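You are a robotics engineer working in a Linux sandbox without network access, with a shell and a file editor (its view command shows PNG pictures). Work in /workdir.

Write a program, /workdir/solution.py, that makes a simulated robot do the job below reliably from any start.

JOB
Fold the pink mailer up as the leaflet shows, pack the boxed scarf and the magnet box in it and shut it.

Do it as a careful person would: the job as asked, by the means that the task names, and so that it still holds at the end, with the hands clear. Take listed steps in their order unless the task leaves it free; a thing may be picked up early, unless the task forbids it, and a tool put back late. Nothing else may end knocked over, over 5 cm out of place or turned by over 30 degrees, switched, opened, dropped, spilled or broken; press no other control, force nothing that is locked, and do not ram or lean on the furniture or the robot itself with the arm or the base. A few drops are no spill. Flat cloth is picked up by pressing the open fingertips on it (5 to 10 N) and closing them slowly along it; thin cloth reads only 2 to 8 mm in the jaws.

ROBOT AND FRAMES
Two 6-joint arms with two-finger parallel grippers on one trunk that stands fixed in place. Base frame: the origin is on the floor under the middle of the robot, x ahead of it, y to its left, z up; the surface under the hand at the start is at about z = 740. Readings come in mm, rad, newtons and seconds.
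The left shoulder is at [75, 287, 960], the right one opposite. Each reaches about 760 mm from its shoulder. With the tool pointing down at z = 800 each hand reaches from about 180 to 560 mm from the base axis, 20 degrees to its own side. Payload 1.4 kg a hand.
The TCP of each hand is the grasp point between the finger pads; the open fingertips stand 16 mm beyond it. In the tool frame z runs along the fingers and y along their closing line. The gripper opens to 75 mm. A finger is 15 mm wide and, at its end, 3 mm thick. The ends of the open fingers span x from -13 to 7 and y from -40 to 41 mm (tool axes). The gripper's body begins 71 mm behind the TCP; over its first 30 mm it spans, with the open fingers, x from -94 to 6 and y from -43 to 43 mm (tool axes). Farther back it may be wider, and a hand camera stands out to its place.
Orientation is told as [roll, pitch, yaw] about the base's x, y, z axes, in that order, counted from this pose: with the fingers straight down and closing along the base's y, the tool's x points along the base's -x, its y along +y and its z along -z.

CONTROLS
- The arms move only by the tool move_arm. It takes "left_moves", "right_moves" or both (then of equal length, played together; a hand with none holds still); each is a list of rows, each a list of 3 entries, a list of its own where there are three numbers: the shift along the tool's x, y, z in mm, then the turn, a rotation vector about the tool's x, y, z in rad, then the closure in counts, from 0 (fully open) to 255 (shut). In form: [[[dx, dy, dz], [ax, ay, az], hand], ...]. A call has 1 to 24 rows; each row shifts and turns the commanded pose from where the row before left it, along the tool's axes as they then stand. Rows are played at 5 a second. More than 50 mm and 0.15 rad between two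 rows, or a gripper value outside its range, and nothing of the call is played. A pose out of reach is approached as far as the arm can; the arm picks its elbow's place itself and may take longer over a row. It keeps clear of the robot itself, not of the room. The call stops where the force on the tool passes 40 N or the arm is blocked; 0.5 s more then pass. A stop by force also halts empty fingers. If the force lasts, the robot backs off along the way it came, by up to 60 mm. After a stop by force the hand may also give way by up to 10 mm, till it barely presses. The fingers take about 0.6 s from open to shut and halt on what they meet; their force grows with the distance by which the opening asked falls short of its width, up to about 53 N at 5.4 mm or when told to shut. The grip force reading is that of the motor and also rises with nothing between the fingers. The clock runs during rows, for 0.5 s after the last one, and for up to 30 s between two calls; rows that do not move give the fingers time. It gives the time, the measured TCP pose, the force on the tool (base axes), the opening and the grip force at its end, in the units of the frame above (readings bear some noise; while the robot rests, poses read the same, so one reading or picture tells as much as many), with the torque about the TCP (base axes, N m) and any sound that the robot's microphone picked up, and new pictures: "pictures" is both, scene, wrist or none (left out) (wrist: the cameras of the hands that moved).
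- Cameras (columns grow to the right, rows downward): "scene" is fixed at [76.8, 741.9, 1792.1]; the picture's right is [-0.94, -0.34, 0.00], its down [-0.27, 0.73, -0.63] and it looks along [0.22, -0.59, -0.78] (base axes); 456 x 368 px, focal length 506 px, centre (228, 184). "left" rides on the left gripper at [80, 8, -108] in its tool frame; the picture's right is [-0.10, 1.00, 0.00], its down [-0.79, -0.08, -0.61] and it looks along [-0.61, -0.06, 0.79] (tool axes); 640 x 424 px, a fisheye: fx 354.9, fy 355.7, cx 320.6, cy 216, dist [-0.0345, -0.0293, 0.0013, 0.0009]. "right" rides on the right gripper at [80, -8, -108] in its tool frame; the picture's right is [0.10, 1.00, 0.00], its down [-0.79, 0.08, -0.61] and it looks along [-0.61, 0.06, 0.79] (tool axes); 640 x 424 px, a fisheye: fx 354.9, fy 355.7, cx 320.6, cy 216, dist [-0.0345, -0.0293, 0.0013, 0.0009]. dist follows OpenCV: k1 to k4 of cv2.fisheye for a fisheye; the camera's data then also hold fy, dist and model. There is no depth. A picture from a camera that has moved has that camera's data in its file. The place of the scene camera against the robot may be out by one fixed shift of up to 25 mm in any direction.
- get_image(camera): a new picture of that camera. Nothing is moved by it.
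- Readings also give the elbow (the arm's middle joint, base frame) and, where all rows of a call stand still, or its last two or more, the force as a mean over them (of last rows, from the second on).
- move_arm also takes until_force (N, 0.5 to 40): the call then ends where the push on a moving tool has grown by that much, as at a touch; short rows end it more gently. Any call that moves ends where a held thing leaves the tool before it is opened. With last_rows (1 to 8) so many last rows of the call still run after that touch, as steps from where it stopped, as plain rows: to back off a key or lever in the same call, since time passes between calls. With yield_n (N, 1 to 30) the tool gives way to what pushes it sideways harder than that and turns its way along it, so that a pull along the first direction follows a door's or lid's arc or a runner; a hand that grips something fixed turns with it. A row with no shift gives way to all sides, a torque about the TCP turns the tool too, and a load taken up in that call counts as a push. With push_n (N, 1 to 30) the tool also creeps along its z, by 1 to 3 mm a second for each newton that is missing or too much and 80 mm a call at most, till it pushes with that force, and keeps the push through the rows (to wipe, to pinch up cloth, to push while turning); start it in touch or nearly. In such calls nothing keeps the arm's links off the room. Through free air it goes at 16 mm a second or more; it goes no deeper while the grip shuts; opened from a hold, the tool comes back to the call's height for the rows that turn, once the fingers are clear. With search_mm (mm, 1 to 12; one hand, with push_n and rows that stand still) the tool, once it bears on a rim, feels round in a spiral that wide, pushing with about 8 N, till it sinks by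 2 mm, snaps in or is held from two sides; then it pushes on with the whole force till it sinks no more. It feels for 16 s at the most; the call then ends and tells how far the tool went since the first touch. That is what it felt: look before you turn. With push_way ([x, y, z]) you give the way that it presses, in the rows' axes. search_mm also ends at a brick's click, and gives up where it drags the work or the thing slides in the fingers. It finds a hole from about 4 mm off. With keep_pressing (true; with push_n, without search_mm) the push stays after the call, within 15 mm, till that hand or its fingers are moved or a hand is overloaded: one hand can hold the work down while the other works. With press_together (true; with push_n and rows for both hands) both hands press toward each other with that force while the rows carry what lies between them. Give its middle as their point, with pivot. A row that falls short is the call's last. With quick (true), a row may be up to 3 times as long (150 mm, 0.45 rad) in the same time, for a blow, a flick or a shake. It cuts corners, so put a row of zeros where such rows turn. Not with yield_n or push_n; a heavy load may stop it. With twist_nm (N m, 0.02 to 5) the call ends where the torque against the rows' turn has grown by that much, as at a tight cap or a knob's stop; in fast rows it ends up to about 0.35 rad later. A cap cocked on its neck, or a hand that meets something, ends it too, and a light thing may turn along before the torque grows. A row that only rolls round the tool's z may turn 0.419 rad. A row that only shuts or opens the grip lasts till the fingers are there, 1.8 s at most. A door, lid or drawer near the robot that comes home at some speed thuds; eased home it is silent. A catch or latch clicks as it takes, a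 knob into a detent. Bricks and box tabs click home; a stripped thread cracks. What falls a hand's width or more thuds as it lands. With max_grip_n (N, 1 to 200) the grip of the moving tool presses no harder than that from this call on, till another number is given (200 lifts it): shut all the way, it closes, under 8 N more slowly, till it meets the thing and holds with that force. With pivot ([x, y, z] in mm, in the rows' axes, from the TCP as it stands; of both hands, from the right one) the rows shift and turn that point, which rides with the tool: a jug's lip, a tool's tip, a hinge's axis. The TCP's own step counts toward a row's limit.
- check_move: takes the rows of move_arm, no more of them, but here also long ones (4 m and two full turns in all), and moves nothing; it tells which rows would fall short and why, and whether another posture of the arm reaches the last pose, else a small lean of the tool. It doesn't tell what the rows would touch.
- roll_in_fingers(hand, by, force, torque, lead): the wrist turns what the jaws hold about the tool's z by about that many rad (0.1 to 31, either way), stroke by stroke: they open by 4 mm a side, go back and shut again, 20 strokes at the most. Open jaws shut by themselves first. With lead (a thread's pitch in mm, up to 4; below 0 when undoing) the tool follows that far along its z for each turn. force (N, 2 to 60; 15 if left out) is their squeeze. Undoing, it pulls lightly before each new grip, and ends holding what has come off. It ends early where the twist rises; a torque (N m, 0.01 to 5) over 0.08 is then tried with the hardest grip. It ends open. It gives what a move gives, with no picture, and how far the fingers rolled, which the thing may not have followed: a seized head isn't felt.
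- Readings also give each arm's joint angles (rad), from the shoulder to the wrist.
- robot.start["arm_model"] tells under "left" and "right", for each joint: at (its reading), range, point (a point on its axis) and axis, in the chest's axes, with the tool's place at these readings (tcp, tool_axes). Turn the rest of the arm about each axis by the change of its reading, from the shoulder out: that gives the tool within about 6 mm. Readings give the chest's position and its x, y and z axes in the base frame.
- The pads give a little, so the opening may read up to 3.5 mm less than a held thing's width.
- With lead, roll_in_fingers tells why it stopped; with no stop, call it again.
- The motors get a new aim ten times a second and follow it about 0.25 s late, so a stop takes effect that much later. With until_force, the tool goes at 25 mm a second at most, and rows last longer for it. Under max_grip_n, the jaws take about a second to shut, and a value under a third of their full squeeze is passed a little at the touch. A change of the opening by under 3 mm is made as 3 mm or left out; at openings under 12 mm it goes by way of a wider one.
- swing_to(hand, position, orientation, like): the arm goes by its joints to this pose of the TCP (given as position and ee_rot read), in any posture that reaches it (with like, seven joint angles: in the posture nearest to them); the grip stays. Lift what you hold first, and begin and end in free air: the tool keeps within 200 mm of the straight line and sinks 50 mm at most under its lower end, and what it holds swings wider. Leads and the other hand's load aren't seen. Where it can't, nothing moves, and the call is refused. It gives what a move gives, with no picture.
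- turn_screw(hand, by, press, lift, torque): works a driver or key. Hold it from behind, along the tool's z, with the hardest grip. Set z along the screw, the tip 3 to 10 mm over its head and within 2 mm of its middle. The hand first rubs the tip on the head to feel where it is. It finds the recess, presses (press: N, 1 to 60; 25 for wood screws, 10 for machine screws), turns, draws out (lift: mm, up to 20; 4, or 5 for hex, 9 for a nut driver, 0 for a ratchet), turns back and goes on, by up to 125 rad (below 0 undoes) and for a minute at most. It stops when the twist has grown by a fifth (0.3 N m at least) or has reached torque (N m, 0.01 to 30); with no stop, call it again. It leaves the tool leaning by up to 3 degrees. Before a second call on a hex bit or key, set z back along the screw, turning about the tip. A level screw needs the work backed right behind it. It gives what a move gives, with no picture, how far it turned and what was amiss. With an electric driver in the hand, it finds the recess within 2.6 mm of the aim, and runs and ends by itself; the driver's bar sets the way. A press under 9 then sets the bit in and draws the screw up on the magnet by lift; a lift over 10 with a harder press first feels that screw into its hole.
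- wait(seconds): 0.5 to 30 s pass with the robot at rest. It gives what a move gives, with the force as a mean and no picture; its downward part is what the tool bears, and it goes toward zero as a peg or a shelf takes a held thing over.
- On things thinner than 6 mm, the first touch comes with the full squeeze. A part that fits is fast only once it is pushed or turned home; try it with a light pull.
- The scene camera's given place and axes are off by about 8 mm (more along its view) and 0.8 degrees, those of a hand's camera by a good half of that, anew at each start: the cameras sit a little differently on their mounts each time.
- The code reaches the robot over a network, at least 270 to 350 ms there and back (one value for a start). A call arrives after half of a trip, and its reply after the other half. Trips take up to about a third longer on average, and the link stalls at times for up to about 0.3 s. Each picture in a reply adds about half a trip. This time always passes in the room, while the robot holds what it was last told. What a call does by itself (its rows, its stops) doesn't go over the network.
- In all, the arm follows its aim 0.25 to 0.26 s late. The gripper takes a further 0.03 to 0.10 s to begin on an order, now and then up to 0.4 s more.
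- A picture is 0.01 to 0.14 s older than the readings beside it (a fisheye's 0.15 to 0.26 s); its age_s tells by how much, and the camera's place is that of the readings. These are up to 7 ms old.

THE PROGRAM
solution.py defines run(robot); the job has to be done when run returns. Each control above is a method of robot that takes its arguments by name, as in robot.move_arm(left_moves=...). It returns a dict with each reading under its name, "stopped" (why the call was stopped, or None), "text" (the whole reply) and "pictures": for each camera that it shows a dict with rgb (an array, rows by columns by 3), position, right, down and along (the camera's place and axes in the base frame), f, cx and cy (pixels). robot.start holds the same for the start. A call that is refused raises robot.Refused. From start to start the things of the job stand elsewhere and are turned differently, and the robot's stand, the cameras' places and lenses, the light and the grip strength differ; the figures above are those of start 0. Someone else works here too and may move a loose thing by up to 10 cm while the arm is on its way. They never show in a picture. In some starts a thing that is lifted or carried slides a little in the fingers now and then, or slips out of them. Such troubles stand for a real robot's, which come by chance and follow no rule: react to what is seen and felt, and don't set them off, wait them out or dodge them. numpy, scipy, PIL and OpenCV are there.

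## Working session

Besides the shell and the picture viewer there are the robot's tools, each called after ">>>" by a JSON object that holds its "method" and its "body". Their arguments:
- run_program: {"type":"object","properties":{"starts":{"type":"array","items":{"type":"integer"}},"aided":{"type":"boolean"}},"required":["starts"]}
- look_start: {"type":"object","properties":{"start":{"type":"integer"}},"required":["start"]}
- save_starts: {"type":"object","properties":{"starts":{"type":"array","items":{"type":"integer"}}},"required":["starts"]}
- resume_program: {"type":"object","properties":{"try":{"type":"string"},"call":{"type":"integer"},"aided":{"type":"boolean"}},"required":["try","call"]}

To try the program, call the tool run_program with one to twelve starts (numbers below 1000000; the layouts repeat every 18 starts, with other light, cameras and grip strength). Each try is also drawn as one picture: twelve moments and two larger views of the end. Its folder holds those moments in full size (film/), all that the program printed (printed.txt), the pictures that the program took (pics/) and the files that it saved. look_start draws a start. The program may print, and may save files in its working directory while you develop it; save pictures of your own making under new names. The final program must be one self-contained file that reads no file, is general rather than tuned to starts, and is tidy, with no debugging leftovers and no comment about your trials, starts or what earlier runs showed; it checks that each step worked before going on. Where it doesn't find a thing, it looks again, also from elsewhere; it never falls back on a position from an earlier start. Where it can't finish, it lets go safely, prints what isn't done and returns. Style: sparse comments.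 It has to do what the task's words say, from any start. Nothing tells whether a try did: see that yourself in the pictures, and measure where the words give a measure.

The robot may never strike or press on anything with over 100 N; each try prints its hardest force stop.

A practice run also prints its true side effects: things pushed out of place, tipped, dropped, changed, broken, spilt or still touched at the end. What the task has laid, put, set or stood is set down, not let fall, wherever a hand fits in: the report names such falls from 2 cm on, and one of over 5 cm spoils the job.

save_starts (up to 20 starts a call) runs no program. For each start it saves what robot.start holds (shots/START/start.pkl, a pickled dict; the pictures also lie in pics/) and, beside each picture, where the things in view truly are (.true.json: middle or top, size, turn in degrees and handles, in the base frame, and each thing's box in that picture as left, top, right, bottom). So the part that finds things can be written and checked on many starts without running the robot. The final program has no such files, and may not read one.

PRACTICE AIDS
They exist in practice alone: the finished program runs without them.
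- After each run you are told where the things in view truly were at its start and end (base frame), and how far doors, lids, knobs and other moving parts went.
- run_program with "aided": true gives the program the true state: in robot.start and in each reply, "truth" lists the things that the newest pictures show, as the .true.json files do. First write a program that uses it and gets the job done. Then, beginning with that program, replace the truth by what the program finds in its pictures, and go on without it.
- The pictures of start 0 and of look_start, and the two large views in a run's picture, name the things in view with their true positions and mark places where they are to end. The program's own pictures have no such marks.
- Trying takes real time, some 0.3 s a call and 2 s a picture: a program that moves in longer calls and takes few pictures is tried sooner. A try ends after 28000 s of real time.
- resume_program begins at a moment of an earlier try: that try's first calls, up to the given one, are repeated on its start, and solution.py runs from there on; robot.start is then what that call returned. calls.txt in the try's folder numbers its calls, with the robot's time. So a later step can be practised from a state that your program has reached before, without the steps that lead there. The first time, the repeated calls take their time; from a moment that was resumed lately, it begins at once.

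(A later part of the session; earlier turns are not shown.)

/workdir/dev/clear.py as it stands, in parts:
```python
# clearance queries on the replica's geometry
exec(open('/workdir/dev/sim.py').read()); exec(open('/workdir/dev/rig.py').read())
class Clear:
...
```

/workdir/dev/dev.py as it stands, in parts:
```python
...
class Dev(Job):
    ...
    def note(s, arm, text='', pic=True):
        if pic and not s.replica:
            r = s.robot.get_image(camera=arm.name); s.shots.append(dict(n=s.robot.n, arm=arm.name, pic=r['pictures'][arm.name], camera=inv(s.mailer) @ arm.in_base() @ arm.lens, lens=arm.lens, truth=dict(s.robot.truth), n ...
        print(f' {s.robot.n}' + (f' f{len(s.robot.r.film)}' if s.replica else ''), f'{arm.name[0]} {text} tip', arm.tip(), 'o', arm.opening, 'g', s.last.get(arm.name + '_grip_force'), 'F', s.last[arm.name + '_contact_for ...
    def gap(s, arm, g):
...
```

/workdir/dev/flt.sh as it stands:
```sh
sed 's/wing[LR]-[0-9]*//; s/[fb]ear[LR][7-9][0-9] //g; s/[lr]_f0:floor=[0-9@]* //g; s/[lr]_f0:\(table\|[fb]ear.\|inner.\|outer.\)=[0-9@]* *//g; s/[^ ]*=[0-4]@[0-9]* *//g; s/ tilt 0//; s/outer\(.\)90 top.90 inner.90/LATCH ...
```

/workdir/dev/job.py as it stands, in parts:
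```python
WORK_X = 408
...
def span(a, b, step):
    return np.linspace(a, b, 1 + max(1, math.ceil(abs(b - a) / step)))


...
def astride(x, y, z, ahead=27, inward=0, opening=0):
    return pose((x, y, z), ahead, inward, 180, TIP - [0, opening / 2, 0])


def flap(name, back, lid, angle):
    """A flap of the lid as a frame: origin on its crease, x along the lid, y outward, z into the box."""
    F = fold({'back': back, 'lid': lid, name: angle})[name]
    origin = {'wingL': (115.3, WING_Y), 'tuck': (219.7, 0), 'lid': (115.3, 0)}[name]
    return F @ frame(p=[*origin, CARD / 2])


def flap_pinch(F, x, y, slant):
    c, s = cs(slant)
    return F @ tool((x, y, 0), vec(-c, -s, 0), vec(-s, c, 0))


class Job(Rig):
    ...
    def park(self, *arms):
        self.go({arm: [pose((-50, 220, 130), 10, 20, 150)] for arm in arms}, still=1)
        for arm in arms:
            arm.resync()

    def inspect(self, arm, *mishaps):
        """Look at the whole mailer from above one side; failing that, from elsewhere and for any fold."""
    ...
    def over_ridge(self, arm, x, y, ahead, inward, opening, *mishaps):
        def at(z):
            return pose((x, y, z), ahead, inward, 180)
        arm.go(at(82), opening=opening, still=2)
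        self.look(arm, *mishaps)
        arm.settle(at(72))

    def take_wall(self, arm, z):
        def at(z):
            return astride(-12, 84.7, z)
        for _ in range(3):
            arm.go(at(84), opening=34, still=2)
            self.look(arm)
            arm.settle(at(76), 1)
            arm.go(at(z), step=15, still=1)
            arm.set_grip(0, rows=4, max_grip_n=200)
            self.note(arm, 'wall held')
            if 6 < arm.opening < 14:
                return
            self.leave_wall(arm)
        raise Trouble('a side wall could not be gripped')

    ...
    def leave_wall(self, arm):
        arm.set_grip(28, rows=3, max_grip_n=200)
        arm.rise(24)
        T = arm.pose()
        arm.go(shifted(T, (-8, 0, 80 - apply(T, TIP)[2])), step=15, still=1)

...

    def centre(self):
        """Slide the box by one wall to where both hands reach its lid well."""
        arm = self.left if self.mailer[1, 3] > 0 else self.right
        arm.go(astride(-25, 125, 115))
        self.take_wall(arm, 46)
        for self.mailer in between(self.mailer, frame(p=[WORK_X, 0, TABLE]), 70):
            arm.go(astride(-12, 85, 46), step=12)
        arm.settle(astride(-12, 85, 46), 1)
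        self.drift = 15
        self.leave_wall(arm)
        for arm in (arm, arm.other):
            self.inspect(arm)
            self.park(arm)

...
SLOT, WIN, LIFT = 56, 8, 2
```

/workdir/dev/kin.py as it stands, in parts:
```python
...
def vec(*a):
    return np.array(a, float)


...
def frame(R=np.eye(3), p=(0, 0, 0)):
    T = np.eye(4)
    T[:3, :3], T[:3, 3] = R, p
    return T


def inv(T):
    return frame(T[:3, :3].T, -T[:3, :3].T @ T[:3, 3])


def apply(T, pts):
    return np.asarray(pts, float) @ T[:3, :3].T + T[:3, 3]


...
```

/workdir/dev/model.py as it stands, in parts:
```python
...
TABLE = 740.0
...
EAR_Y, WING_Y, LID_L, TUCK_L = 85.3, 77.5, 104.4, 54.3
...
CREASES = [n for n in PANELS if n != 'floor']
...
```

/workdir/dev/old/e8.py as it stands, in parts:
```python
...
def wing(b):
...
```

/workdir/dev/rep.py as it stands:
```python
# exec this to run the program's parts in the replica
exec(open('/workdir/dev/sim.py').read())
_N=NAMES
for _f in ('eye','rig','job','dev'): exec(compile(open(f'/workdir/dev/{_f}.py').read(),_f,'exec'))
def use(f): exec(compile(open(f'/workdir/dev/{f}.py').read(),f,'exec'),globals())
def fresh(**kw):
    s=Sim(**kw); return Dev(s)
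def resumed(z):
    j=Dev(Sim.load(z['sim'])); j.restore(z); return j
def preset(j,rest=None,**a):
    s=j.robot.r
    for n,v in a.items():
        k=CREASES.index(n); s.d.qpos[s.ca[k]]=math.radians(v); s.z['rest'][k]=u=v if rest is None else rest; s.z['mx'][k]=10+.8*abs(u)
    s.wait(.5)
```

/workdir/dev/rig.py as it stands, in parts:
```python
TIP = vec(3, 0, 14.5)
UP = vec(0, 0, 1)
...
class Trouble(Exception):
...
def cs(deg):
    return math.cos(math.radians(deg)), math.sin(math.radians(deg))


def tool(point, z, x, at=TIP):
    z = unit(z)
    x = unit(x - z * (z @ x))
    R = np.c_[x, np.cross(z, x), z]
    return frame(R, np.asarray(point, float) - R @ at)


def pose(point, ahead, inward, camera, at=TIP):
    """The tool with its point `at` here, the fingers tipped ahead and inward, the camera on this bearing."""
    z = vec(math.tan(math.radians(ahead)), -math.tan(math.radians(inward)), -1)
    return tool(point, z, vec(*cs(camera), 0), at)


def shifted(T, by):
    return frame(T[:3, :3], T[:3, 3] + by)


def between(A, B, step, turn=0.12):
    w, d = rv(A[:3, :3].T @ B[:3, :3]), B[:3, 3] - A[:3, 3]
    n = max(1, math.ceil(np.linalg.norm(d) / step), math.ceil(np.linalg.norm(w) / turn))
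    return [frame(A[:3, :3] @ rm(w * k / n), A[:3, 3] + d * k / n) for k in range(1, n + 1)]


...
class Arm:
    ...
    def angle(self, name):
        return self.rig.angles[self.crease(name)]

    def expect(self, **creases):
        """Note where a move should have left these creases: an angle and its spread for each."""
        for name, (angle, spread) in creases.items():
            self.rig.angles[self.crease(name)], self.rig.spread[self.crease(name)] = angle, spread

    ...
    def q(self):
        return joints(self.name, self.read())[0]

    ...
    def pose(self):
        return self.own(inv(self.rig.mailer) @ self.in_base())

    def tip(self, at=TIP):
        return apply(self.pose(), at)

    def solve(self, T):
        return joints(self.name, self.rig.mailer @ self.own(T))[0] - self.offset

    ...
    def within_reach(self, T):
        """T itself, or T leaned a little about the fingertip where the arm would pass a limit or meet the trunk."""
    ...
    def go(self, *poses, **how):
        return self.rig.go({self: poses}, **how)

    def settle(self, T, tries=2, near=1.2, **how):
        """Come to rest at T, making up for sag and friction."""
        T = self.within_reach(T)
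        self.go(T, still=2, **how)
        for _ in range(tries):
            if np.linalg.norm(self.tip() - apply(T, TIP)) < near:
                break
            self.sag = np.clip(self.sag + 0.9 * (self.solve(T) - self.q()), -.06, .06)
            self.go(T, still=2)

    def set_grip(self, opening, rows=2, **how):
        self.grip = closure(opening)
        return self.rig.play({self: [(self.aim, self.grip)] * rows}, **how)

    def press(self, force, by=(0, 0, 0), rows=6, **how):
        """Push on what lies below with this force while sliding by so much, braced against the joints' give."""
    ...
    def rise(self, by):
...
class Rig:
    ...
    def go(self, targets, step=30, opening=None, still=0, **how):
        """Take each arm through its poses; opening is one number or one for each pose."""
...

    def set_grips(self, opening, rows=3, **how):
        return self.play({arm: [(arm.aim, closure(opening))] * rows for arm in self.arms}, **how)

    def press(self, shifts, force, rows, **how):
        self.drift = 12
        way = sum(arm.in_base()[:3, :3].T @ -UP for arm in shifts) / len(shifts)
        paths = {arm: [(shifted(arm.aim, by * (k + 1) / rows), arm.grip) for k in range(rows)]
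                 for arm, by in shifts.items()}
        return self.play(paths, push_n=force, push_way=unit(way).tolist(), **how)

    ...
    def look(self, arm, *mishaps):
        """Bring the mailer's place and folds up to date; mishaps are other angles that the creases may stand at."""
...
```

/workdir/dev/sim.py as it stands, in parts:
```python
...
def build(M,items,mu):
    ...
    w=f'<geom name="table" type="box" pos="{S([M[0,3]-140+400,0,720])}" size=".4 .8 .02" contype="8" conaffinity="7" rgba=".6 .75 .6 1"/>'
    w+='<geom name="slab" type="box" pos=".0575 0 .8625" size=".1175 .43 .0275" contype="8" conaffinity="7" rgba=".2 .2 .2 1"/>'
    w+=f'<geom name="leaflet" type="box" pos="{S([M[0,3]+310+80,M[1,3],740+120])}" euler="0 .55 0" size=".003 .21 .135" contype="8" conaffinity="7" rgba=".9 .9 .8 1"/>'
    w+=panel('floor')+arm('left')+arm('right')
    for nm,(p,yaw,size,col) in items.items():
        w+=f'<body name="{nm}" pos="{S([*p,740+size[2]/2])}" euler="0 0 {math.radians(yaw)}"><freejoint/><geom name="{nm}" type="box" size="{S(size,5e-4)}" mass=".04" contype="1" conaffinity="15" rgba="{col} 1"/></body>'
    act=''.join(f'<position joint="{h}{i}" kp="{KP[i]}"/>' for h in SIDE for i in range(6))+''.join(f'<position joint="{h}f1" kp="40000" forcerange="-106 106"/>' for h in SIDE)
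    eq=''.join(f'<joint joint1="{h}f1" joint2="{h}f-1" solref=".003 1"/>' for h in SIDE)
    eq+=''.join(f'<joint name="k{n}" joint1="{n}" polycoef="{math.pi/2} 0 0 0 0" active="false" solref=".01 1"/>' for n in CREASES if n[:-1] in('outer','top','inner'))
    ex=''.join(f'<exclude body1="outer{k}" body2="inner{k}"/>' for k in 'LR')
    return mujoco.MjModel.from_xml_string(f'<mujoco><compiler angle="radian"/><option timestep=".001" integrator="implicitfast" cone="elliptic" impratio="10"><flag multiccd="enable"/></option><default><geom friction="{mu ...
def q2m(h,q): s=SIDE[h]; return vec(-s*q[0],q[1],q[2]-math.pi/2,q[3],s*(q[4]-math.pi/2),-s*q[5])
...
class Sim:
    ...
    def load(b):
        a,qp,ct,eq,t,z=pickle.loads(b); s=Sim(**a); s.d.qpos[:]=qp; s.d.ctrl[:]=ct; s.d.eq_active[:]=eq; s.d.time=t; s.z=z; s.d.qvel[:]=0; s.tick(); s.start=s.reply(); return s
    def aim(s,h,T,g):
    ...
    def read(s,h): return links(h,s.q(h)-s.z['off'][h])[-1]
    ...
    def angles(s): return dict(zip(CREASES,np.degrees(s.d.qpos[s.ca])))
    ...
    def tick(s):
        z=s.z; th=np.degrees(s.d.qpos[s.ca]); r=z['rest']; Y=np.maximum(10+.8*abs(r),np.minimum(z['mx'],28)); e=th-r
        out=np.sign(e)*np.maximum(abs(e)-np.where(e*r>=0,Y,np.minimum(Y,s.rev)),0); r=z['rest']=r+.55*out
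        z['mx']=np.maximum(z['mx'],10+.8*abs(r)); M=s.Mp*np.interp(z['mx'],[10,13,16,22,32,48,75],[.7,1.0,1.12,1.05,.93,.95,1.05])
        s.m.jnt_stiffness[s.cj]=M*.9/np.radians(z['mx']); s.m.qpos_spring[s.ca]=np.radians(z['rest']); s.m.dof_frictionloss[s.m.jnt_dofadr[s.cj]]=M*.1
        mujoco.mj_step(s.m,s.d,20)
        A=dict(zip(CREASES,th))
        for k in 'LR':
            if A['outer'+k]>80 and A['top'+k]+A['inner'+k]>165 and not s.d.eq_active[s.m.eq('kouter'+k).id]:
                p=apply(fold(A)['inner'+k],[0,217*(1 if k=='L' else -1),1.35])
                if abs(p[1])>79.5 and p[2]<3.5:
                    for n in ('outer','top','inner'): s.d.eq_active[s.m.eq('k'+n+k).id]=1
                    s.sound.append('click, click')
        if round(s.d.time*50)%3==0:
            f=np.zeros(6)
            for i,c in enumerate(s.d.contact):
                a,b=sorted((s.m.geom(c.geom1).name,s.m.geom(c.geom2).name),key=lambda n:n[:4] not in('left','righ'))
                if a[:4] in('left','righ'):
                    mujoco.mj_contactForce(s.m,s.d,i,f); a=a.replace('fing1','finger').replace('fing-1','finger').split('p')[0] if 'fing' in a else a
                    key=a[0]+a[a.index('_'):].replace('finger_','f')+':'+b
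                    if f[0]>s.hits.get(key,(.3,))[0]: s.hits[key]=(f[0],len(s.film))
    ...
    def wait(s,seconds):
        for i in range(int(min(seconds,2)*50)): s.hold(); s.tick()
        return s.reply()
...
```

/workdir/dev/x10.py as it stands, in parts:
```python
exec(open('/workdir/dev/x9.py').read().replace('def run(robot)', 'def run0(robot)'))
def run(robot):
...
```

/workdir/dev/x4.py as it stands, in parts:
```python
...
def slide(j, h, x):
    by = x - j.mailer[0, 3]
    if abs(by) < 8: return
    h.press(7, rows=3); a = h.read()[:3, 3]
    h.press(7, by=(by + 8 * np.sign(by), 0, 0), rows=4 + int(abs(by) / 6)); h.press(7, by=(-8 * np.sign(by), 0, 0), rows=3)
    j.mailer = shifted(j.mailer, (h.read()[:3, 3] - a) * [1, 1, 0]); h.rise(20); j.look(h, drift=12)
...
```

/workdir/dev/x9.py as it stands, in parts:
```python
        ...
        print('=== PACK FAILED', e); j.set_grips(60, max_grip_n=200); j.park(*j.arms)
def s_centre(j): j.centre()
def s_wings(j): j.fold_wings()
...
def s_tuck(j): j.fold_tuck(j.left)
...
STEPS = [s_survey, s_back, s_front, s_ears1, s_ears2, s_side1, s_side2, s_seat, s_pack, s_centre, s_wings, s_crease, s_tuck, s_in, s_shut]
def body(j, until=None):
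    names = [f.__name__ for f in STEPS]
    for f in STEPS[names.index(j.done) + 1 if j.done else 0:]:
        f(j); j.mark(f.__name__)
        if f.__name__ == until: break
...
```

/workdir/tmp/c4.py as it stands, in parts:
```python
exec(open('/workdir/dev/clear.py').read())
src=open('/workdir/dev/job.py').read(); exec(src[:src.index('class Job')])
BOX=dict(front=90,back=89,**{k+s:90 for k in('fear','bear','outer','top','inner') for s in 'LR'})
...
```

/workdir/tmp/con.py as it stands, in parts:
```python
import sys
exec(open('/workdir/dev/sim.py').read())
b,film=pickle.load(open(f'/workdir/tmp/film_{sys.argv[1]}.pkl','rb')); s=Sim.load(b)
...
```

```bash
cd /workdir && python - <<'E'
s=open('dev/job.py').read()
a=s.index('    def centre(self):'); 
new='''    def slide(self, arm, x, y=0):
        """Take the box there by the side wall that the arm grips."""
        for self.mailer in between(self.mailer, frame(p=[x, y, TABLE]), 70):
            arm.go(astride(-30, 85, 46, 33), step=12)
        arm.settle(astride(-30, 85, 46, 33), 1)
        self.drift = 15

    def fold_tuck(self):
        """One hand holds the box by a side wall and the other pinches the tuck flap and bends it."""
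        holder = self.left if self.mailer[1, 3] > 0 else self.right
        arm, here = holder.other, self.mailer
        self.mailer = frame(p=[WORK_X, 0, TABLE])
        self.park(arm)
        self.mailer = here
        holder.go(astride(-35, 125, 115))
        self.take_wall(holder, 46, -30, 33)
        self.slide(holder, TUCK_X)
        self.inspect(arm)

        def at(lid, tuck):
            return flap_pinch(flap('tuck', self.angles['back'], lid, tuck), 28, 44, 52)
        for _ in range(3):
            T = at(self.angles['lid'], self.angles['tuck'])
            arm.go(shifted(T, -T[:3, 2] * 55), opening=50, still=2)
            self.look(arm)
            lid, first = self.angles['lid'], self.angles['tuck']
            arm.go(at(lid, first), step=12, still=1)
            arm.set_grip(0, rows=4, max_grip_n=200)
            self.note(arm, 'tuck held', False)
            arm.go(*[at(np.interp(t, (first, first + 30), (lid, -19)), t) for t in span(first, TUCK_FOLD, 6)], still=2)
            self.note(arm, 'tuck')
            arm.go(*[at(np.interp(t, (50, 90), (-10, -19)), t) for t in span(TUCK_FOLD, 50, 6)], still=1)
            T = at(-10, 50)
            arm.set_grip(36)
            arm.go(shifted(T, -T[:3, 2] * 55), step=15, still=1)
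            arm.expect(tuck=(45, 18), lid=(-10, 8))
            self.look(arm, dict(tuck=5))
            if self.angles['tuck'] > 35:
                break
        else:
            raise Trouble('the tuck flap would not fold')
        self.park(arm)
        self.slide(holder, LID_X)
        self.leave_wall(holder)
        for arm in self.arms:
            self.inspect(arm)

    def fold_wings(self):
        """Both hands pinch the wings, fold them in and bring the lid down by them till the side walls hold them."""
        def at(back, lid, wing):
            return flap_pinch(flap('wingL', back, lid, wing), 64, 36, min(SLANT, FLAT - lid))

        def first(arm, share=0, away=0):
            """The jaws round a wing, this share of the way from how it leans now to upright."""
            now, upright = vec(self.angles['back'], self.angles['lid'], arm.angle('wing')), vec(89, -4, 0)
            R = at(88, -3, max(arm.angle('wing'), -5))[:3, :3]
            return frame(R, at(*now + share * (upright - now))[:3, 3] - R[:, 2] * away + UP * LIFT * share)
        self.go({arm: [first(arm, 0, 75), first(arm, 0, 45)] for arm in self.arms}, opening=50, still=2)
        for arm in self.arms:
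            self.look(arm)
        self.go({arm: [first(arm)] for arm in self.arms}, step=12, still=1)
        self.go({arm: [first(arm, t) for t in np.linspace(0, 1, 11)] for arm in self.arms}, opening=np.linspace(24, 0, 11), still=2,
                max_grip_n=GRIP)
        self.note(self.left, 'clamped'); self.note(self.right, 'clamped')
        self.go({arm: [at(89, np.interp(w, (0, WING), (-4, 6)), w) for w in span(0, WING, 6)] for arm in self.arms}, still=1)
        self.note(self.left, 'wings'); self.note(self.right, 'wings')
        for a, b in ((6, 24), (24, LOWER)):
            self.go({arm: [at(89, lid, np.interp(lid, (22, 36), (WING, 90))) for lid in span(a, b, 3)] for arm in self.arms}, still=1)
            self.note(self.left, f'lid {b}'); self.note(self.right, f'lid {b}')
        self.robot.wait(seconds=5)
        T = at(89, LOWER, 90)
        self.set_grips(14, max_grip_n=200)
        self.go({arm: [shifted(T, -T[:3, 2] * 35), shifted(T, -T[:3, 2] * 60 + (0, 35, 20))] for arm in self.arms}, step=12, still=1)
        for arm in self.arms:
            arm.expect(wing=(88, 4), lid=(34, 9), tuck=(45, 10), back=(89, 2))
        self.drift = 15
        for arm in self.arms:
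            self.look(arm, dict(wing=45, lid=18))
        self.park(*self.arms)
        for arm in self.arms:
            self.inspect(arm)

    def hold_ridge(self, arm, x, ahead):
        """One fingertip presses on a side wall's ridge and the other hooks over its outer edge."""
        arm.go(pose((x - 10, 150, 100), ahead, 24, 180), opening=9)
        self.over_ridge(arm, x, 90, ahead, 24, 9)
        arm.press(5, rows=5)
        arm.press(11, rows=3)
        arm.press(RIDGE, rows=4, keep_pressing=True)
        self.note(arm, 'ridge')

    def leave_ridge(self, arm):
        arm.rise(15)
        arm.go(shifted(arm.pose(), (-15, 50, 25)))
        self.park(arm)

    def tuck_in(self, arm):
        """The near finger pushes the tuck flap in while the far one brings the lid down."""
        def near(point, opening, ahead=AHEAD):
            return pose(point, ahead, 14, 90, TIP - [0, opening / 2, 0])

        def fork(lid, tuck, up=0):
            """The pose and the opening that put one fingertip on the flap and the other on the lid."""
            P = apply(flap('tuck', 89, lid, tuck), (REACH, 15, -1.5))
            L, (c, s) = flap('lid', 89, 0, lid), cs(AHEAD)
            opening = np.clip((apply(inv(L), P)[2] + 1.5) / -(L[:3, 2] @ (c, 0, s)), 30, 60)
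            return near(P + UP * up, opening), opening
        self.hold_ridge(arm.other, -12, 16)
        T, opening = fork(self.angles['lid'], self.angles['tuck'], 25)
        arm.go(shifted(T, (0, 80, 25)), T, opening=opening, still=2)
        self.look(arm)
        lid, first = self.angles['lid'], self.angles['tuck']
        arm.settle(fork(lid, first, 7)[0], 1)
        path = [(lid, first), *TUCK_PATH]
        for A, B in zip(path, path[1:]):
            poses, openings = zip(*[fork(*k) for k in np.linspace(A, B, 5)])
            arm.go(*poses, opening=openings, step=6, still=1)
            self.note(arm, f'fork {B}')
        arm.go(*[near((x, 15, z), *rest) for x, z, *rest in SHUT], opening=[row[2] for row in SHUT], step=5, still=1)
        self.note(arm, 'lowered')
        arm.press(10, rows=8)
        self.note(arm, 'home')
        self.robot.wait(seconds=10)
        arm.rise(20)
        arm.go(near((-80, 30, 125), 48, 3), near((-80, 60, 140), 48), still=1)
        arm.expect(lid=(86, 8), tuck=(90, 8), back=(89, 3), front=(89, 3))
        self.look(arm, dict(lid=65, tuck=75), dict(lid=42, tuck=64))
        self.inspect(arm)
        self.park(arm)
        self.leave_ridge(arm.other)


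TUCK_X, LID_X, TUCK_FOLD, RIDGE, AHEAD, REACH = 385, 460, 96, 18, 12, 30
SLANT, FLAT, LIFT, GRIP, WING, LOWER = 55, 72, 2, 18, 94, 42
TUCK_PATH = [(44, 85), (52, 108), (60, 118), (68, 114)]
SHUT = [(-56, 72, 48, 9), (-68, 70, 48, 5), (-76, 66, 48, 3)]
'''
s=s[:a]+new
s=s.replace('''    def take_wall(self, arm, z):
        def at(z):
            return astride(-12, 84.7, z)''','''    def take_wall(self, arm, z, x=-12, ahead=27):
        def at(z):
            return astride(x, 84.7, z, ahead)''')
open('dev/job.py','w').write(s)
s=open('dev/x9.py').read()
a=s.index('def s_centre'); b=s.index('def body')
s=s[:a]+'''def s_tuck(j): j.fold_tuck()
def s_wings(j): j.fold_wings()
def s_in(j): j.tuck_in(j.left)
STEPS = [s_survey, s_back, s_front, s_ears1, s_ears2, s_side1, s_side2, s_seat, s_pack, s_tuck, s_wings, s_in]
'''+s[b:]
open('dev/x9.py','w').write(s)
s=open('dev/sim.py').read()
s=s.replace("a,qp,ct,eq,t,z=pickle.loads(b); s=Sim(**a)","a,qp,ct,eq,t,z=pickle.loads(b); a['mu']=globals().get('MU',a['mu']); s=Sim(**a)")
open('dev/sim.py','w').write(s)
E
ls tmp/st_*_s_pack.pkl; SHOW='.' W=200 python dev/var.py x9 s_pack s_in ac "MU=(.5,.45)" | sh dev/flt.sh | sed 's/LATCH.//g; s/front90//'
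```

```text
tmp/st_a_s_pack.pkl
tmp/st_b_s_pack.pkl
tmp/st_c_s_pack.pkl
tmp/st_d_s_pack.pkl
## MU=(.5,.45)
a  323 r look  tip [-34.4  84.1  85.1] moved [-1.  -1.1 -1.3] front85 back83 lid-15    M [ 396. -143.] -2 
a  327 f29 r wall held tip [-30.4  84.6  45.9] o 9.8 g 53.0 F [-0.5, 1.1, 7.2] front85 back83 lid-15    M [ 396. -
a  334 l look  tip [  1.5 191.6 121.2] moved [-0.4  1.3 -0.2] front85 back83 lid-16    M [386.  -4.] 1 tilt 1 
a  336 l look  tip [129.3  88.1 217.7] moved [0.4 0.2 0.5] front85 back83 lid-16    M [385.  -4.] 1 tilt 1 
a  338 f74 l tuck held tip [113.5  44.2 186.3] o 2.9 g 53.0 F [-26.8, 4.1, -7.2] front85 back83 lid-17 tuck5   outerR90 topR91 innerR91 M 
a  339 f94 l tuck tip [ 80.9  42.7 166.6] o 2.9 g 53.0 F [0.7, 3.3, 8.7] front85 back83 lid-18 tuck95    M [385.  
a  343 l look  tip [ 63.5  86.2 216.2] moved [ 1.4 -0.1 -0. ] front85 back84 lid-12 tuck51    M [384.  -4.] 1 tilt
a  353 l look  tip [  2.4 190.5 122.3] moved [0.4 0.3 0.6] front85 back84 lid-13 tuck51    M [458.  -4.] 0 
a  355 r look  tip [  1.5 188.4 122.6] moved [ 2.5 -3.1  1.6] front85 back84 lid-13 tuck51    M [458.  -4.] 0 tilt
a === s_tuck call 356 t 558 front85 back84 lid-13 tuck51   
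a    hits l_f0:tuck=43@70 GAP fing-1_2-w2=37@100 GAP fing1_2-w2=38@98
a    frame 160
a  358 l look  tip [111.9 142.1 143.1] moved [-0.5 -2.9  0.5] front85 back84 lid-13 tuck51    M [458.  -4.] 0 tilt
a  359 r look  tip [ 84.4 154.  150.6] moved [ 3.9 -0.1  1.4] front85 back84 lid-13 tuck51    M [458.  -4.] 0 tilt
a  361 f195 l clamped tip [ 59.2 113.  130.1] o 3.0 g 18.999938239661144 F [20.4, 3.0, 3.6] front85 back91 lid-7 tuck51   outerR90 topR90 i
a  361 f195 r clamped tip [ 57.3 114.7 128.5] o 3.0 g 19.000064219335044 F [16.0, -2.6, 1.8] front85 back91 lid-7 tuck51   outerR90 topR90 
a  362 f213 l wings tip [ 15.   73.2 127.5] o 3.0 g 18.999985303890497 F [-4.9, 8.3, 1.5] front85 back91 lid3 tuck50  wingL93 outerR90 topR90 inne
a  362 f213 r wings tip [ 12.   73.  126.7] o 3.0 g 19.00055981554092 F [-5.2, -7.6, 1.7] front85 back91 lid3 tuck50  wingL93 outerR90 topR90 inne
a  363 f221 l lid 24 tip [  0.9  72.5 117.2] o 3.1 g 18.999485375706918 F [2.0, -2.3, 8.8] front85 back91 lid16 tuck49  wingL93 outerR90 topR90 in
a  363 f221 r lid 24 tip [ -2.4  73.2 115.6] o 3.0 g 18.9979330530959 F [2.0, 2.8, 8.8] front85 back91 lid16 tuck49  wingL93 outerR90 topR90 inner
a  364 f229 l lid 42 tip [ -6.7  73.9 105.1] o 3.2 g 18.99726339411263 F [-1.9, -0.1, 13.3] front85 back89 lid29 tuck36  wingL91 outerR90 topR90 i
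a  364 f229 r lid 42 tip [ -9.5  74.9 102.9] o 3.0 g 18.99890245244959 F [2.6, 2.3, 12.2] front85 back89 lid29 tuck36  wingL91 outerR90 topR90 inn
a  368 l look  tip [-68.1 117.5 130.5] moved [1.  7.1 0.2] front85 back90 lid9 tuck43  wingL52  wingR52 M [457.  -8.] 0 ti
a  369 r look  tip [-71.9 112.8 127.3] moved [ 0.3  7.3 -2. ] front85 back90 lid9 tuck43  wingL52  wingR52 M [457.  -8.] 0
a  372 l look  tip [  4.8 190.7 119.9] moved [ 2.8  0.5 -1.7] front85 back90 lid9 tuck43  wingL52  wingR51 M [457.  -8.] 0
a  374 r look  tip [ -0.9 188.7 123.6] moved [ 0.1 -3.5  3. ] front85 back90 lid9 tuck43  wingL52  wingR51 M [457.  -8.] 0
a === s_wings call 375 t 589 front85 back90 lid9 tuck43  wingL52  wingR51
a    hits l_f0:wingL=24@227 r_f0:wingR=20@224 GAP l_f1:tuck=11@227
a    frame 262
a  378 r look  tip [-24.9 101.4  83.5] moved [-7.1  9.2  0. ] front85 back88 lid9 tuck43  wingL52  wingR55 M [460.   0.] 2
a  383 f288 r ridge tip [-12.9  95.   26.2] o 9.1 g 3.687344987213237e-05 F [-0.7, -0.3, 12.2] front85 back83 lid22 tuck43  wingL52 outerR90 topR9
a  385 l look  tip [ 26.1  -3.1 217.8] moved [ -7.3 -15.    0.5] front85 back83 lid23 tuck43  wingL51  wingR54 M [466.  13
a  388 f328 l fork (44, 85) tip [-20.3  15.8 132.1] o 36.5 g 0.025669966871021188 F [2.4, -1.7, 7.6] front85 back83 lid24 tuck112  wingL49 outerR9
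a  389 f334 l fork (52, 108) tip [-20.3  16.2 108.3] o 39.1 g 0.34791107030810053 F [0.2, -1.4, 4.3] front85 back83 lid24 tuck70  wingL48 outerR90
a  390 f340 l fork (60, 118) tip [-19.1  16.6  94.7] o 42.0 g 0.42604831645229524 F [0.1, -1.6, 5.4] front85 back83 lid25 tuck76  wingL47 outerR90
a  391 f346 l fork (68, 114) tip [-19.   15.7  82.5] o 51.4 g 0.3992333264484387 F [0.3, -1.8, 5.2] front85 back83 lid25 tuck75  wingL47 outerR90 
a  392 f355 l lowered tip [-48.4  15.5  70.2] o 47.9 g 2.8472868507378735e-10 F [-5.6, 4.9, 0.5] front85 back83 lid26 tuck70  wingL45 outerR90 top
a  393 f363 l home tip [-52.8  18.8  38.4] o 47.9 g 1.6034864643188484e-05 F [3.2, -0.9, 5.8] front85 back83 lid26 tuck70  wingL44 outerR90 topR90
a  397 l look  tip [-85.1  40.  144.2] moved [-25.2 -17.9  -0.7] front85 back83 lid27 tuck70  wingL42  wingR44 M [488.  28
a  399 l look  tip [  2.2 190.  122. ] moved [0.6 0.1 0.9] front85 back83 lid8 tuck68  wingL42  wingR44 M [488.  28.] 2 ti
a === s_in call 405 t 634 front85 back83 lid8 tuck68  wingL42  wingR44
a    hits r_rail:wingR=27@381 l_f0:tuck=6@324 GAP fing1_2-rail=36@364 
a    frame 405
c  330 r look  tip [-35.9  84.9  86. ] moved [-0.7 -0.8 -0.4] front88 back83 lid-15    M [401. -93.] 6 
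c  334 f28 r wall held tip [-30.5  84.7  45.6] o 9.8 g 53.0 F [-0.1, 1.1, 6.4] front88 back83 lid-15    M [401. -9
c  340 l look  tip [  8.6 188.9 121.6] moved [ 7.2 -2.7  0.2] front88 back83 lid-15    M [385.   0.] 2 tilt 1 
c  342 l look  tip [126.2  88.3 217.9] moved [-0.4 -0.9  0. ] front88 back83 lid-15    M [384.   0.] 2 tilt 1 
c  344 f69 l tuck held tip [112.2  46.2 188.1] o 2.9 g 53.0 F [6.2, 1.8, 5.3] front88 back83 lid-15 tuck2    M [38
c  345 f89 l tuck tip [ 80.6  45.2 165.1] o 2.9 g 53.0 F [1.4, 3.1, 8.4] front88 back83 lid-19 tuck96    M [383.  
c  349 l look  tip [ 63.6  87.3 217.9] moved [ 2.1 -0.3  1.5] front88 back83 lid-13 tuck52    M [382.   0.] 3 tilt
c  359 l look  tip [  6.  189.5 121.1] moved [ 4.5 -2.1 -0.7] front87 back83 lid-14 tuck51    M [457.  -0.] 0 tilt
c  361 r look  tip [ -4.  189.8 121. ] moved [-1.4 -2.9 -0. ] front87 back83 lid-14 tuck51    M [457.  -0.] 0 tilt
c === s_tuck call 362 t 563 front87 back83 lid-14 tuck51   
c    hits l_f0:tuck=25@65
c    frame 155
c  364 l look  tip [111.2 144.9 142.2] moved [-2.3 -1.7  0.3] front87 back83 lid-14 tuck51    M [457.  -0.] 0 tilt
c  365 r look  tip [ 89.7 154.8 148.9] moved [1.4 0.5 1.1] front87 back83 lid-14 tuck51    M [457.  -0.] 0 
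c  367 f189 l clamped tip [ 58.7 114.7 129.8] o 3.0 g 18.999947166952907 F [19.1, 3.4, 3.1] front87 back91 lid-7 tuck51   outerR90 topR90 i
c  367 f189 r clamped tip [ 55.7 115.9 128.5] o 3.0 g 19.000065533527554 F [15.9, -2.6, 1.7] front87 back91 lid-7 tuck51   outerR90 topR90 
c  368 f207 l wings tip [ 12.8  74.4 125.4] o 3.0 g 18.999953059222268 F [-5.3, 7.6, 0.8] front87 back91 lid3 tuck51  wingL94 outerR90 topR90 inne
c  368 f207 r wings tip [  9.6  74.4 125.8] o 3.0 g 19.00005740549711 F [-5.3, -7.4, 1.4] front87 back91 lid3 tuck51  wingL94 outerR90 topR90 inne
c  369 f215 l lid 24 tip [ -1.1  73.9 114.6] o 3.2 g 18.99584078169742 F [1.7, -2.6, 8.0] front87 back91 lid16 tuck51  wingL94 outerR90 topR90 inn
c  369 f215 r lid 24 tip [ -4.6  74.7 114.8] o 3.1 g 18.99556057405301 F [1.9, 2.8, 8.5] front87 back91 lid16 tuck51  wingL94 outerR90 topR90 inne
c  370 f223 l lid 42 tip [ -7.6  75.4 103.8] o 3.3 g 18.995231076616726 F [-1.2, 0.6, 12.2] front87 back89 lid27 tuck43  wingL92 outerR90 topR90 i
c  370 f223 r lid 42 tip [-10.6  76.1 104.1] o 3.2 g 19.0013539543103 F [2.7, 1.9, 12.7] front87 back89 lid27 tuck43  wingL92 outerR90 topR90 inne
c  374 l look  tip [-71.  113.3 131.8] moved [-1.2  1.7  1.5] front87 back87 lid8 tuck44  wingL52  wingR51 M [456.  -1.] -
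c  375 r look  tip [-71.6 115.6 128.4] moved [ 0.6  5.2 -1. ] front87 back87 lid8 tuck44  wingL52  wingR51 M [456.  -1.] -
c  378 l look  tip [  2.8 191.7 119.4] moved [ 1.4  0.1 -2.4] front87 back87 lid8 tuck44  wingL52  wingR51 M [456.  -1.] -
c  380 r look  tip [ -3.6 190.8 123.2] moved [-0.9 -2.6  2.5] front87 back87 lid8 tuck44  wingL52  wingR51 M [456.  -1.] -
c === s_wings call 381 t 594 front87 back87 lid8 tuck44  wingL52  wingR51
c    hits l_f0:wingL=24@222 r_f0:wingR=20@216 GAP l_f1:tuck=11@221
c    frame 256
c  384 r look  tip [-23.5 100.1  83.6] moved [-4.1  6.6  0.1] front87 back86 lid8 tuck44  wingL52  wingR56 M [458.   5.] 1
c  389 f282 r ridge tip [-6.7 92.3 28.9] o 9.1 g 1.5925494807333962e-06 F [-3.1, -0.9, 15.5] front87 back83 lid23 tuck44  wingL52 outerR90 topR90 
c  391 l look  tip [ 27.9  -1.1 218.2] moved [ -7.2 -14.5   0.3] front87 back83 lid24 tuck44  wingL50  wingR51 M [464.  16
c  394 f322 l fork (44, 85) tip [-24.   16.7 126.8] o 36.5 g 3.8255620893323794e-11 F [6.0, -3.2, 3.7] front87 back83 lid24 tuck53  wingL49 outerR
c  395 f328 l fork (52, 108) tip [-20.8  15.7 107.9] o 39.1 g 1.460875864722766e-11 F [1.2, -1.9, 4.7] front87 back83 lid24 tuck53  wingL49 outerR
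c  396 f334 l fork (60, 118) tip [-18.7  15.8  94. ] o 42.1 g 4.035882739117369e-12 F [1.2, -2.1, 4.6] front87 back83 lid24 tuck53  wingL49 outerR
c  397 f340 l fork (68, 114) tip [-14.4  15.6  86.3] o 51.4 g 0.28856801423251 F [2.0, -1.3, 9.1] front91 back83 lid24 tuck53  wingL49 outerR90 to
c  398 f349 l lowered tip [-48.6  16.2  69.7] o 47.9 g 2.758611117315013e-10 F [-5.4, 5.5, 0.5] front81 back83 lid25 tuck52  wingL48 outerR90 topR
c  399 f357 l home tip [-54.1  19.8  38.1] o 47.9 g 1.5440284357737255e-05 F [3.5, -1.1, 5.8] front81 back83 lid25 tuck52  wingL47 outerR90 topR90
c  403 l look  tip [-58.   61.3 144.4] moved [ 2.6  1.8 -0.6] front81 back83 lid25 tuck52  wingL46  wingR48 M [466.  18.] 
c  405 l look  tip [ -0.3 191.6 122.2] moved [ 1.5 -0.1  0.8] front81 back83 lid25 tuck52  wingL46  wingR48 M [466.  18.] 
c === s_in call 411 t 639 front81 back83 lid7 tuck52  wingL46  wingR48
c    hits r_rail:wingR=30@342 l_f0:front=8@342 GAP fing1_2-rail=33@358
c    frame 402
```

```bash
cd /workdir && cp dev/sim.py tmp/sim_039.py && python - <<'E'
s=open('dev/sim.py').read()
s=s.replace("""for n in CREASES if n[:-1] in('outer','top','inner'))
""","""for n in CREASES if n[:-1] in('outer','top','inner'))
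    eq+=''.join(f'<joint name="k{n}" joint1="{n}" polycoef="{math.radians(89.5)} 0 0 0 0" active="false" solref=".02 1"/>' for n in ('front','back'))
""")
s=s.replace("s.d.eq_active[:]=eq;","s.d.eq_active[:len(eq)]=eq;")
old=s[s.index("        z=s.z; th=np.degrees"):s.index("        mujoco.mj_step(s.m,s.d,20)")]
new="""        z=s.z; th=np.degrees(s.d.qpos[s.ca]); Y=np.interp(abs(th),[0,7,11,44,78,97,124,154,171],[5,6,8,25,38,45,54,68,73])
        z['rest']=np.clip(z['rest'],th-Y,th+Y); M=s.Mp*np.interp(abs(th),[0,10,20],[.7,.9,1])
        s.m.jnt_stiffness[s.cj]=M*.9/np.radians(Y); s.m.qpos_spring[s.ca]=np.radians(z['rest']); s.m.dof_frictionloss[s.m.jnt_dofadr[s.cj]]=M*.1
        if s.d.eq_active[s.m.eq('kouterL').id] and s.d.eq_active[s.m.eq('kouterR').id]: s.d.eq_active[-2:]=1
"""
s=s.replace(old,new)
open('dev/sim.py','w').write(s)
s=open('dev/rig.py').read()
old=s[s.index("    def settle(self, T, tries=2"):s.index("    def set_grip(self")]
s=s.replace(old,"""    def settle(self, T, tries=2, **how):
        self.rig.settle({self: T}, tries, **how)

""")
s=s.replace("""    def set_grips(self""",'''    def settle(self, targets, tries=2, near=1.2, **how):
        """Bring each arm to rest at its pose, making up for sag and friction."""
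        targets = {arm: arm.within_reach(T) for arm, T in targets.items()}
        self.go({arm: [T] for arm, T in targets.items()}, still=2, **how)
        for _ in range(tries):
            if all(np.linalg.norm(arm.tip() - apply(T, TIP)) < near for arm, T in targets.items()):
                break
            for arm, T in targets.items():
                arm.sag = np.clip(arm.sag + 0.9 * (arm.solve(T) - arm.q()), -.06, .06)
            self.go({arm: [T] for arm, T in targets.items()}, still=2)

    def set_grips(self''')
open('dev/rig.py','w').write(s)
s=open('dev/job.py').read()
s=s.replace("""            self.note(self.left, f'lid {b}'); self.note(self.right, f'lid {b}')
        self.robot.wait(seconds=5)
        T = at(89, LOWER, 90)
        self.set_grips(14, max_grip_n=200)
""","""            self.note(self.left, f'lid {b}'); self.note(self.right, f'lid {b}')
        T = at(89, LOWER, 90)
        self.settle({arm: T for arm in self.arms}, near=3)
        self.note(self.left, 'settled'); self.note(self.right, 'settled')
        self.robot.wait(seconds=5)
        self.set_grips(14, max_grip_n=200)
        for arm in self.arms:
            arm.sag = np.zeros(6)
""")
open('dev/job.py','w').write(s)
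s=open('dev/dev.py').read()
s=s.replace("s.last.get(arm.name + '_grip_force')","round(s.last.get(arm.name + '_grip_force'))")
open('dev/dev.py','w').write(s)
E
cat > dev/f2.sh <<'E'
sed 's/\(outer\|top\|inner\|fear\|bear\)[LR]-\?[0-9\/]* *//g; s/front\(89\|90\) //; s/back\(89\|90\) //; s/ tilt 0//; s/ moved \[[^]]*\]//; s/  */ /g; s/\[ /[/g; s/wing/w/g; s/tuck\([0-9-]\)/t\1/g; s/[^ ]*=[0-2]@[0-9]* *//g; s/, /,/g'
E
SHOW='===|hits|!|lid [0-9]|settled|ridge|fork|lowered|home' W=300 python dev/var.py x9 s_pack s_in ac "MU=(.5,.45)" | sh dev/f2.sh
```

```text
## MU=(.5,.45)
a === s_tuck call 356 t 558 lid-14 t52 wL-30 
a hits r_f0:=30@92 r_f0:=29@130 l_f0:tuck=15@80 GAP fing-1_2-w2=37@102 GAP fing1_2-w2=37@100
a 363 f223 l lid 24 tip [0.8 72.4 117.6] o 3.2 g 19 F [1.0,-2.3,9.6] back91 lid15 t51 wL93 wR93 M [458. -6.] 0
a 363 f223 r lid 24 tip [-2.2 73.3 116. ] o 3.1 g 19 F [2.7,2.8,8.7] back91 lid15 t51 wL93 wR93 M [458. -6.] 0
a 364 f231 l lid 42 tip [-5.2 73.4 108.6] o 3.4 g 19 F [-2.8,1.3,15.8] lid26 t43 wL91 wR91 M [458. -6.] 0
a 364 f231 r lid 42 tip [-7.8 74.9 106.1] o 3.0 g 19 F [3.0,1.3,14.2] lid26 t43 wL91 wR91 M [458. -6.] 0
a 367 f240 l settled tip [-7.3 74.1 99.9] o 3.6 g 19 F [-2.4,-0.4,22.1] lid36 t32 wL90 wR90 M [458. -6.] 0 tilt 4
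a 367 f240 r settled tip [-9. 75.6 97.3] o 3.3 g 19 F [-3.6,-4.6,17.4] lid36 t32 wL90 wR90 M [458. -6.] 0 tilt 4
a === s_ws call 378 t 593 lid16 t50 wL53 wR53
a hits l_f0:wL=27@234 r_f0:wR=24@238 GAP w2-w2=3@216 l_f1:tuck=21@240 r_f2:tuck=16@238 
a 386 f300 r ridge tip [-16.3 96.7 23. ] o 9.1 g 0 F [0.2,0.5,9.2] lid18 t50 wL52 wR53 M [472. 20.] 8
a 391 f340 l fork (44,85) tip [-19.6 15.4 134.7] o 36.4 g 0 F [-0.1,-1.1,9.8] lid18 t119 wL49 wR56 M [478. 25.] 10
a 392 f346 l fork (52,108) tip [-18.4 16.6 109.2] o 39.1 g 0 F [1.0,-2.1,4.7] lid14 t78 wL49 wR53 M [487. 29.] 7 tilt 5
a 393 f352 l fork (60,118) tip [-16.5 16.6 95.3] o 42.0 g 0 F [0.8,-2.3,4.8] lid14 t79 wL49 wR53 M [487. 29.] 7 tilt 7
a 394 f358 l fork (68,114) tip [-16.4 16.3 83.2] o 51.5 g 0 F [1.0,-2.3,4.7] lid14 t79 wL49 wR53 M [488. 29.] 7 tilt 9
a 395 f368 l lowered tip [-47.2 15.2 70.8] o 47.9 g 0 F [-5.6,4.8,0.8] lid14 t78 wL49 wR53 M [491. 27.] 9
a 396 f376 l home tip [-51.3 18.6 38.9] o 47.9 g 0 F [3.3,-0.9,5.7] lid15 t78 wL49 wR53 M [491. 27.] 9
a === s_in call 408 t 638 lid15 t78 wL49 wR53
a hits r_rail:wR=27@336 l_f0:tuck=15@336 r_f0:table=20@349 l_f2:tuck=3@360
c === s_tuck call 362 t 563 lid-14 t52 wL-30 
c hits r_f0:=32@32 r_f0:=34@123 l_f0:tuck=15@89
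c 369 f217 l lid 24 tip [-0.9 74.4 115.1] o 3.2 g 19 F [1.7,-2.7,8.0] back91 lid16 t51 wL94 wR92 M [457. -0.] 0
c 369 f217 r lid 24 tip [-4.8 73.9 114.5] o 3.1 g 19 F [2.0,3.1,8.2] back91 lid16 t51 wL94 wR92 M [457. -0.] 0
c 370 f225 l lid 42 tip [-6.8 75.7 105.6] o 3.4 g 19 F [-1.8,1.2,14.0] lid27 t44 wL91 wR90 M [457. -0.] 0 tilt 1
c 370 f225 r lid 42 tip [-10.3 75.6 104.5] o 3.2 g 19 F [2.7,1.6,13.5] lid27 t44 wL91 wR90 M [457. -0.] 0 tilt 1
c 373 f234 l settled tip [-8.3 75.9 97.1] o 3.5 g 19 F [-0.7,3.9,17.4] lid37 t32 wL90 wR89 M [457. -1.] 0 tilt 5
c 373 f234 r settled tip [-10.3 76.7 96.3] o 3.2 g 19 F [-10.6,-8.0,16.6] lid37 t32 wL90 wR89 M [457. -1.] 0 tilt 5
c === s_ws call 384 t 598 lid17 t50 wL53 wR53
c hits l_f0:wL=28@228 r_f0:wR=21@232 GAP w2-w2=3@210 l_f1:tuck=21@228 r_f2:tuck=17@234
c 392 f294 r ridge tip [-12.5 94.9 24.3] o 9.1 g 0 F [-1.3,-0.6,11.6] lid18 t50 wL53 wR53 M [472. 25.] 9
c 397 f334 l fork (44,85) tip [-19.9 16. 133.2] o 36.4 g 0 F [0.2,-0.8,8.2] lid20 t121 wL49 wR58 M [478. 29.] 11
c 398 f340 l fork (52,108) tip [-19.3 16.1 110.1] o 39.1 g 1 F [-0.7,-2.0,6.2] lid20 t138 wL49 wR59 M [478. 30.] 11
c 399 f346 l fork (60,118) tip [-16.6 16.2 95.1] o 42.0 g 0 F [0.9,-2.3,4.7] lid14 t84 wL49 wR52 M [481. 31.] 10 tilt 10
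c 400 f352 l fork (68,114) tip [-16.4 16.1 82.9] o 51.5 g 0 F [1.0,-2.3,4.6] lid14 t82 wL49 wR52 M [481. 31.] 10 tilt 11
c 401 f361 l lowered tip [-46.8 15. 70.8] o 47.9 g 0 F [-5.5,4.8,0.9] lid14 t82 wL49 wR52 M [480. 31.] 10 tilt 4
c 402 f369 l home tip [-52.5 19. 39. ] o 47.9 g 0 F [3.1,-1.4,5.9] lid14 t82 wL49 wR52 M [481. 30.] 11 tilt 1
c === s_in call 414 t 643 lid16 t74 wL49 wR53
c hits r_rail:wR=24@320 l_f0:tuck=13@330 r_f0:table=20@348 
```

```bash
cd /workdir && cp dev/job.py tmp/job_carry.py && python - <<'E'
s=open('dev/job.py').read()
a=s.index('    def slide(self, arm'); b=s.index('    def hold_ridge(self')
new='''    def centre(self):
        """Slide the box by one wall to where both hands reach its lid well; gives the arm that holds it."""
        arm = self.left if self.mailer[1, 3] > 0 else self.right
        here, self.mailer = self.mailer, frame(p=[LID_X, 0, TABLE])
        self.park(arm.other)
        path, self.mailer = between(here, self.mailer, 70), here
        self.steady(arm)
        for self.mailer in path:
            arm.go(astride(-32, 85, 46, 37), step=12)
        arm.settle(astride(-32, 85, 46, 37), 1)
        self.drift = 15
        return arm

    def steady(self, arm):
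        """Grip a side wall at its front end, clear of the lid's wing."""
        arm.go(astride(-45, 135, 105, 33))
        self.take_wall(arm, 46, -32, 37)

    def start_wing(self, arm):
        """Pinch the wing and give it a first fold, bringing the lid upright on the way."""
        def at(lid, wing):
            return flap_pinch(flap('wingL', 89, lid, wing), 62, 30, 48)

        def first(share=0, away=0):
            now, upright = vec(self.angles['lid'], arm.angle('wing')), vec(-4, max(arm.angle('wing'), 0))
            R = at(-4, max(arm.angle('wing'), -5))[:3, :3]
            return frame(R, at(*now + share * (upright - now))[:3, 3] - R[:, 2] * away)
        arm.go(first(0, 75), first(0, 50), opening=50, still=2)
        self.look(arm)
        arm.go(first(), step=12, still=1)
        arm.go(*[first(t) for t in np.linspace(0, 1, 9)], opening=np.linspace(24, 0, 9), still=2, max_grip_n=25)
        self.note(arm, 'clamped')
        arm.go(*[at(-4, wing) for wing in span(max(arm.angle('wing'), 0), PRE, 6)], still=1)
        self.note(arm, 'wing')
        arm.go(*[at(-4, wing) for wing in span(PRE, 42, 8)], still=1)
        T = at(-4, 42)
        arm.set_grip(30, max_grip_n=200)
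        arm.go(shifted(T, -T[:3, 2] * 55), step=15, still=1)
        arm.expect(wing=(40, 12), lid=(-3, 7))
        self.look(arm, dict(wing=0))

    def crease_wing(self, arm):
        """Swing the wing in with the near finger and squeeze it flat against the lid, which the far finger backs."""
        def at(wing, away=0):
            c, s = cs(wing)
            opening = 32 * s + np.interp(wing, (100, 170), (14, 2))
            inward = np.interp(wing, (45, 90, 170), (0, WIN, 2))
            T = tool((68, WING_Y + 32 * c - inward + away, 32 * s + 1), vec(-cs(56)[0], -cs(56)[1], 0), vec(-1, 1, 0),
                     TIP - [0, opening / 2, 0])
            return flap('lid', 89, 0, self.angles['lid']) @ T, opening

        def swing(*wings, **how):
            poses, openings = zip(*map(at, wings))
            arm.go(*poses, opening=openings, **how)
        first = min(arm.angle('wing'), 80)
        arm.go(at(first, 65)[0], at(first, 40)[0], opening=at(first)[1], still=2)
        self.look(arm)
        arm.settle(at(first, 22)[0], 1)
        swing(*span(first, 100, 8), step=10, still=1)
        self.note(arm, 'creased 100')
        swing(*span(100, 170, 8), step=10, still=2)
        self.note(arm, 'creased 170')
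        self.robot.wait(seconds=4)
        swing(*span(170, 122, 12))
        arm.go(at(90, 22)[0], at(90, 60)[0], opening=at(90)[1], step=12, still=1)
        arm.expect(wing=(92, 12), lid=(self.angles['lid'], 6))
        self.look(arm, dict(wing=first))

    def fold_wing(self, arm):
        for _ in range(6):
            self.inspect(arm)
            if arm.angle('wing') > 86:
                return
            if arm.angle('wing') < 28:
                self.start_wing(arm)
            self.crease_wing(arm)
        raise Trouble('a wing of the lid would not stay folded')

    def fold_tuck(self, arm):
        """Pinch the tuck flap and give it a light fold: it has to stay springy to hold the lid shut."""
        def at(lid, tuck):
            return flap_pinch(flap('tuck', 89, lid, tuck), 28, 44, 52)
        for _ in range(4):
            if self.angles['tuck'] > 38:
                return
            T = at(self.angles['lid'], self.angles['tuck'])
            arm.go(shifted(T, -T[:3, 2] * 55), opening=50, still=2)
            self.look(arm)
            lid, first = self.angles['lid'], self.angles['tuck']
            arm.go(at(lid, first), step=12, still=1)
            arm.set_grip(0, rows=4, max_grip_n=200)
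            self.note(arm, 'tuck held', False)
            arm.go(*[at(np.interp(t, (first + 20, TUCK_FOLD), (lid, -14)), t) for t in span(first, TUCK_FOLD, 6)], still=2)
            self.note(arm, 'tuck')
            arm.go(*[at(np.interp(t, (50, TUCK_FOLD), (0, -14)), t) for t in span(TUCK_FOLD, 50, 6)], still=1)
            T = at(0, 50)
            arm.set_grip(36)
            arm.go(shifted(T, -T[:3, 2] * 55), step=15, still=1)
            arm.expect(tuck=(48, 12), lid=(-3, 7))
            self.look(arm, dict(tuck=5))
        raise Trouble('the tuck flap would not fold')

'''
s=s[:a]+new+s[b:]
s=s.replace("path = [(lid, first), *TUCK_PATH]","path = [(lid, first), (lid + 8, 82), *TUCK_PATH]")
s=s.replace("for k in np.linspace(A, B, 5)]","for k in np.linspace(A, B, 6)]")
a=s.index('TUCK_X, LID_X')
s=s[:a]+'''LID_X, TUCK_FOLD, RIDGE, AHEAD, REACH, PRE, WIN = 395, 95, 18, 12, 30, 80, 8
TUCK_PATH = [(44, 85), (52, 108), (60, 118), (68, 114)]
SHUT = [(-56, 72, 48, 9), (-68, 70, 48, 5), (-76, 66, 48, 3)]
'''
open('dev/job.py','w').write(s)
s=open('dev/x9.py').read()
a=s.index('def s_tuck'); b=s.index('def body')
s=s[:a]+'''def s_centre(j): j.first = j.arms.index(j.centre())
def s_wing1(j): w = j.arms[j.first].other; j.fold_wing(w)
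def s_wing2(j): w = j.arms[j.first]; j.steady(w.other); j.leave_wall(w); j.fold_wing(w)
def s_tuck(j): w = j.arms[j.first]; j.fold_tuck(w); j.park(w); j.leave_wall(w.other)
def s_in(j): j.tuck_in(j.arms[j.first])
STEPS = [s_survey, s_back, s_front, s_ears1, s_ears2, s_side1, s_side2, s_seat, s_pack, s_centre, s_wing1, s_wing2, s_tuck, s_in]
'''+s[b:]
open('dev/x9.py','w').write(s)
E
SHOW='===|hits|!|wing tip|clamped|creased|tuck tip|ridge|fork|lowered|home' W=400 python dev/var.py x9 s_pack s_in ac "MU=(.5,.45)" | sh dev/f2.sh
```

```text
multiprocessing.pool.RemoteTraceback: 
"""
Traceback (most recent call last):
  File "/workdir/dev/var.py", line 13, in one
    if 'PRE' in globals(): PRE(j)
                           ~~~^^^
TypeError: 'int' object is not callable
"""

The above exception was the direct cause of the following exception:

Traceback (most recent call last):
  File "/workdir/dev/var.py", line 27, in <module>
    for (t,o),r in zip(jobs,P.imap(one,jobs,1)):
                   ~~~^^^^^^^^^^^^^^^^^^^^^^^^^
TypeError: 'int' object is not callable
```

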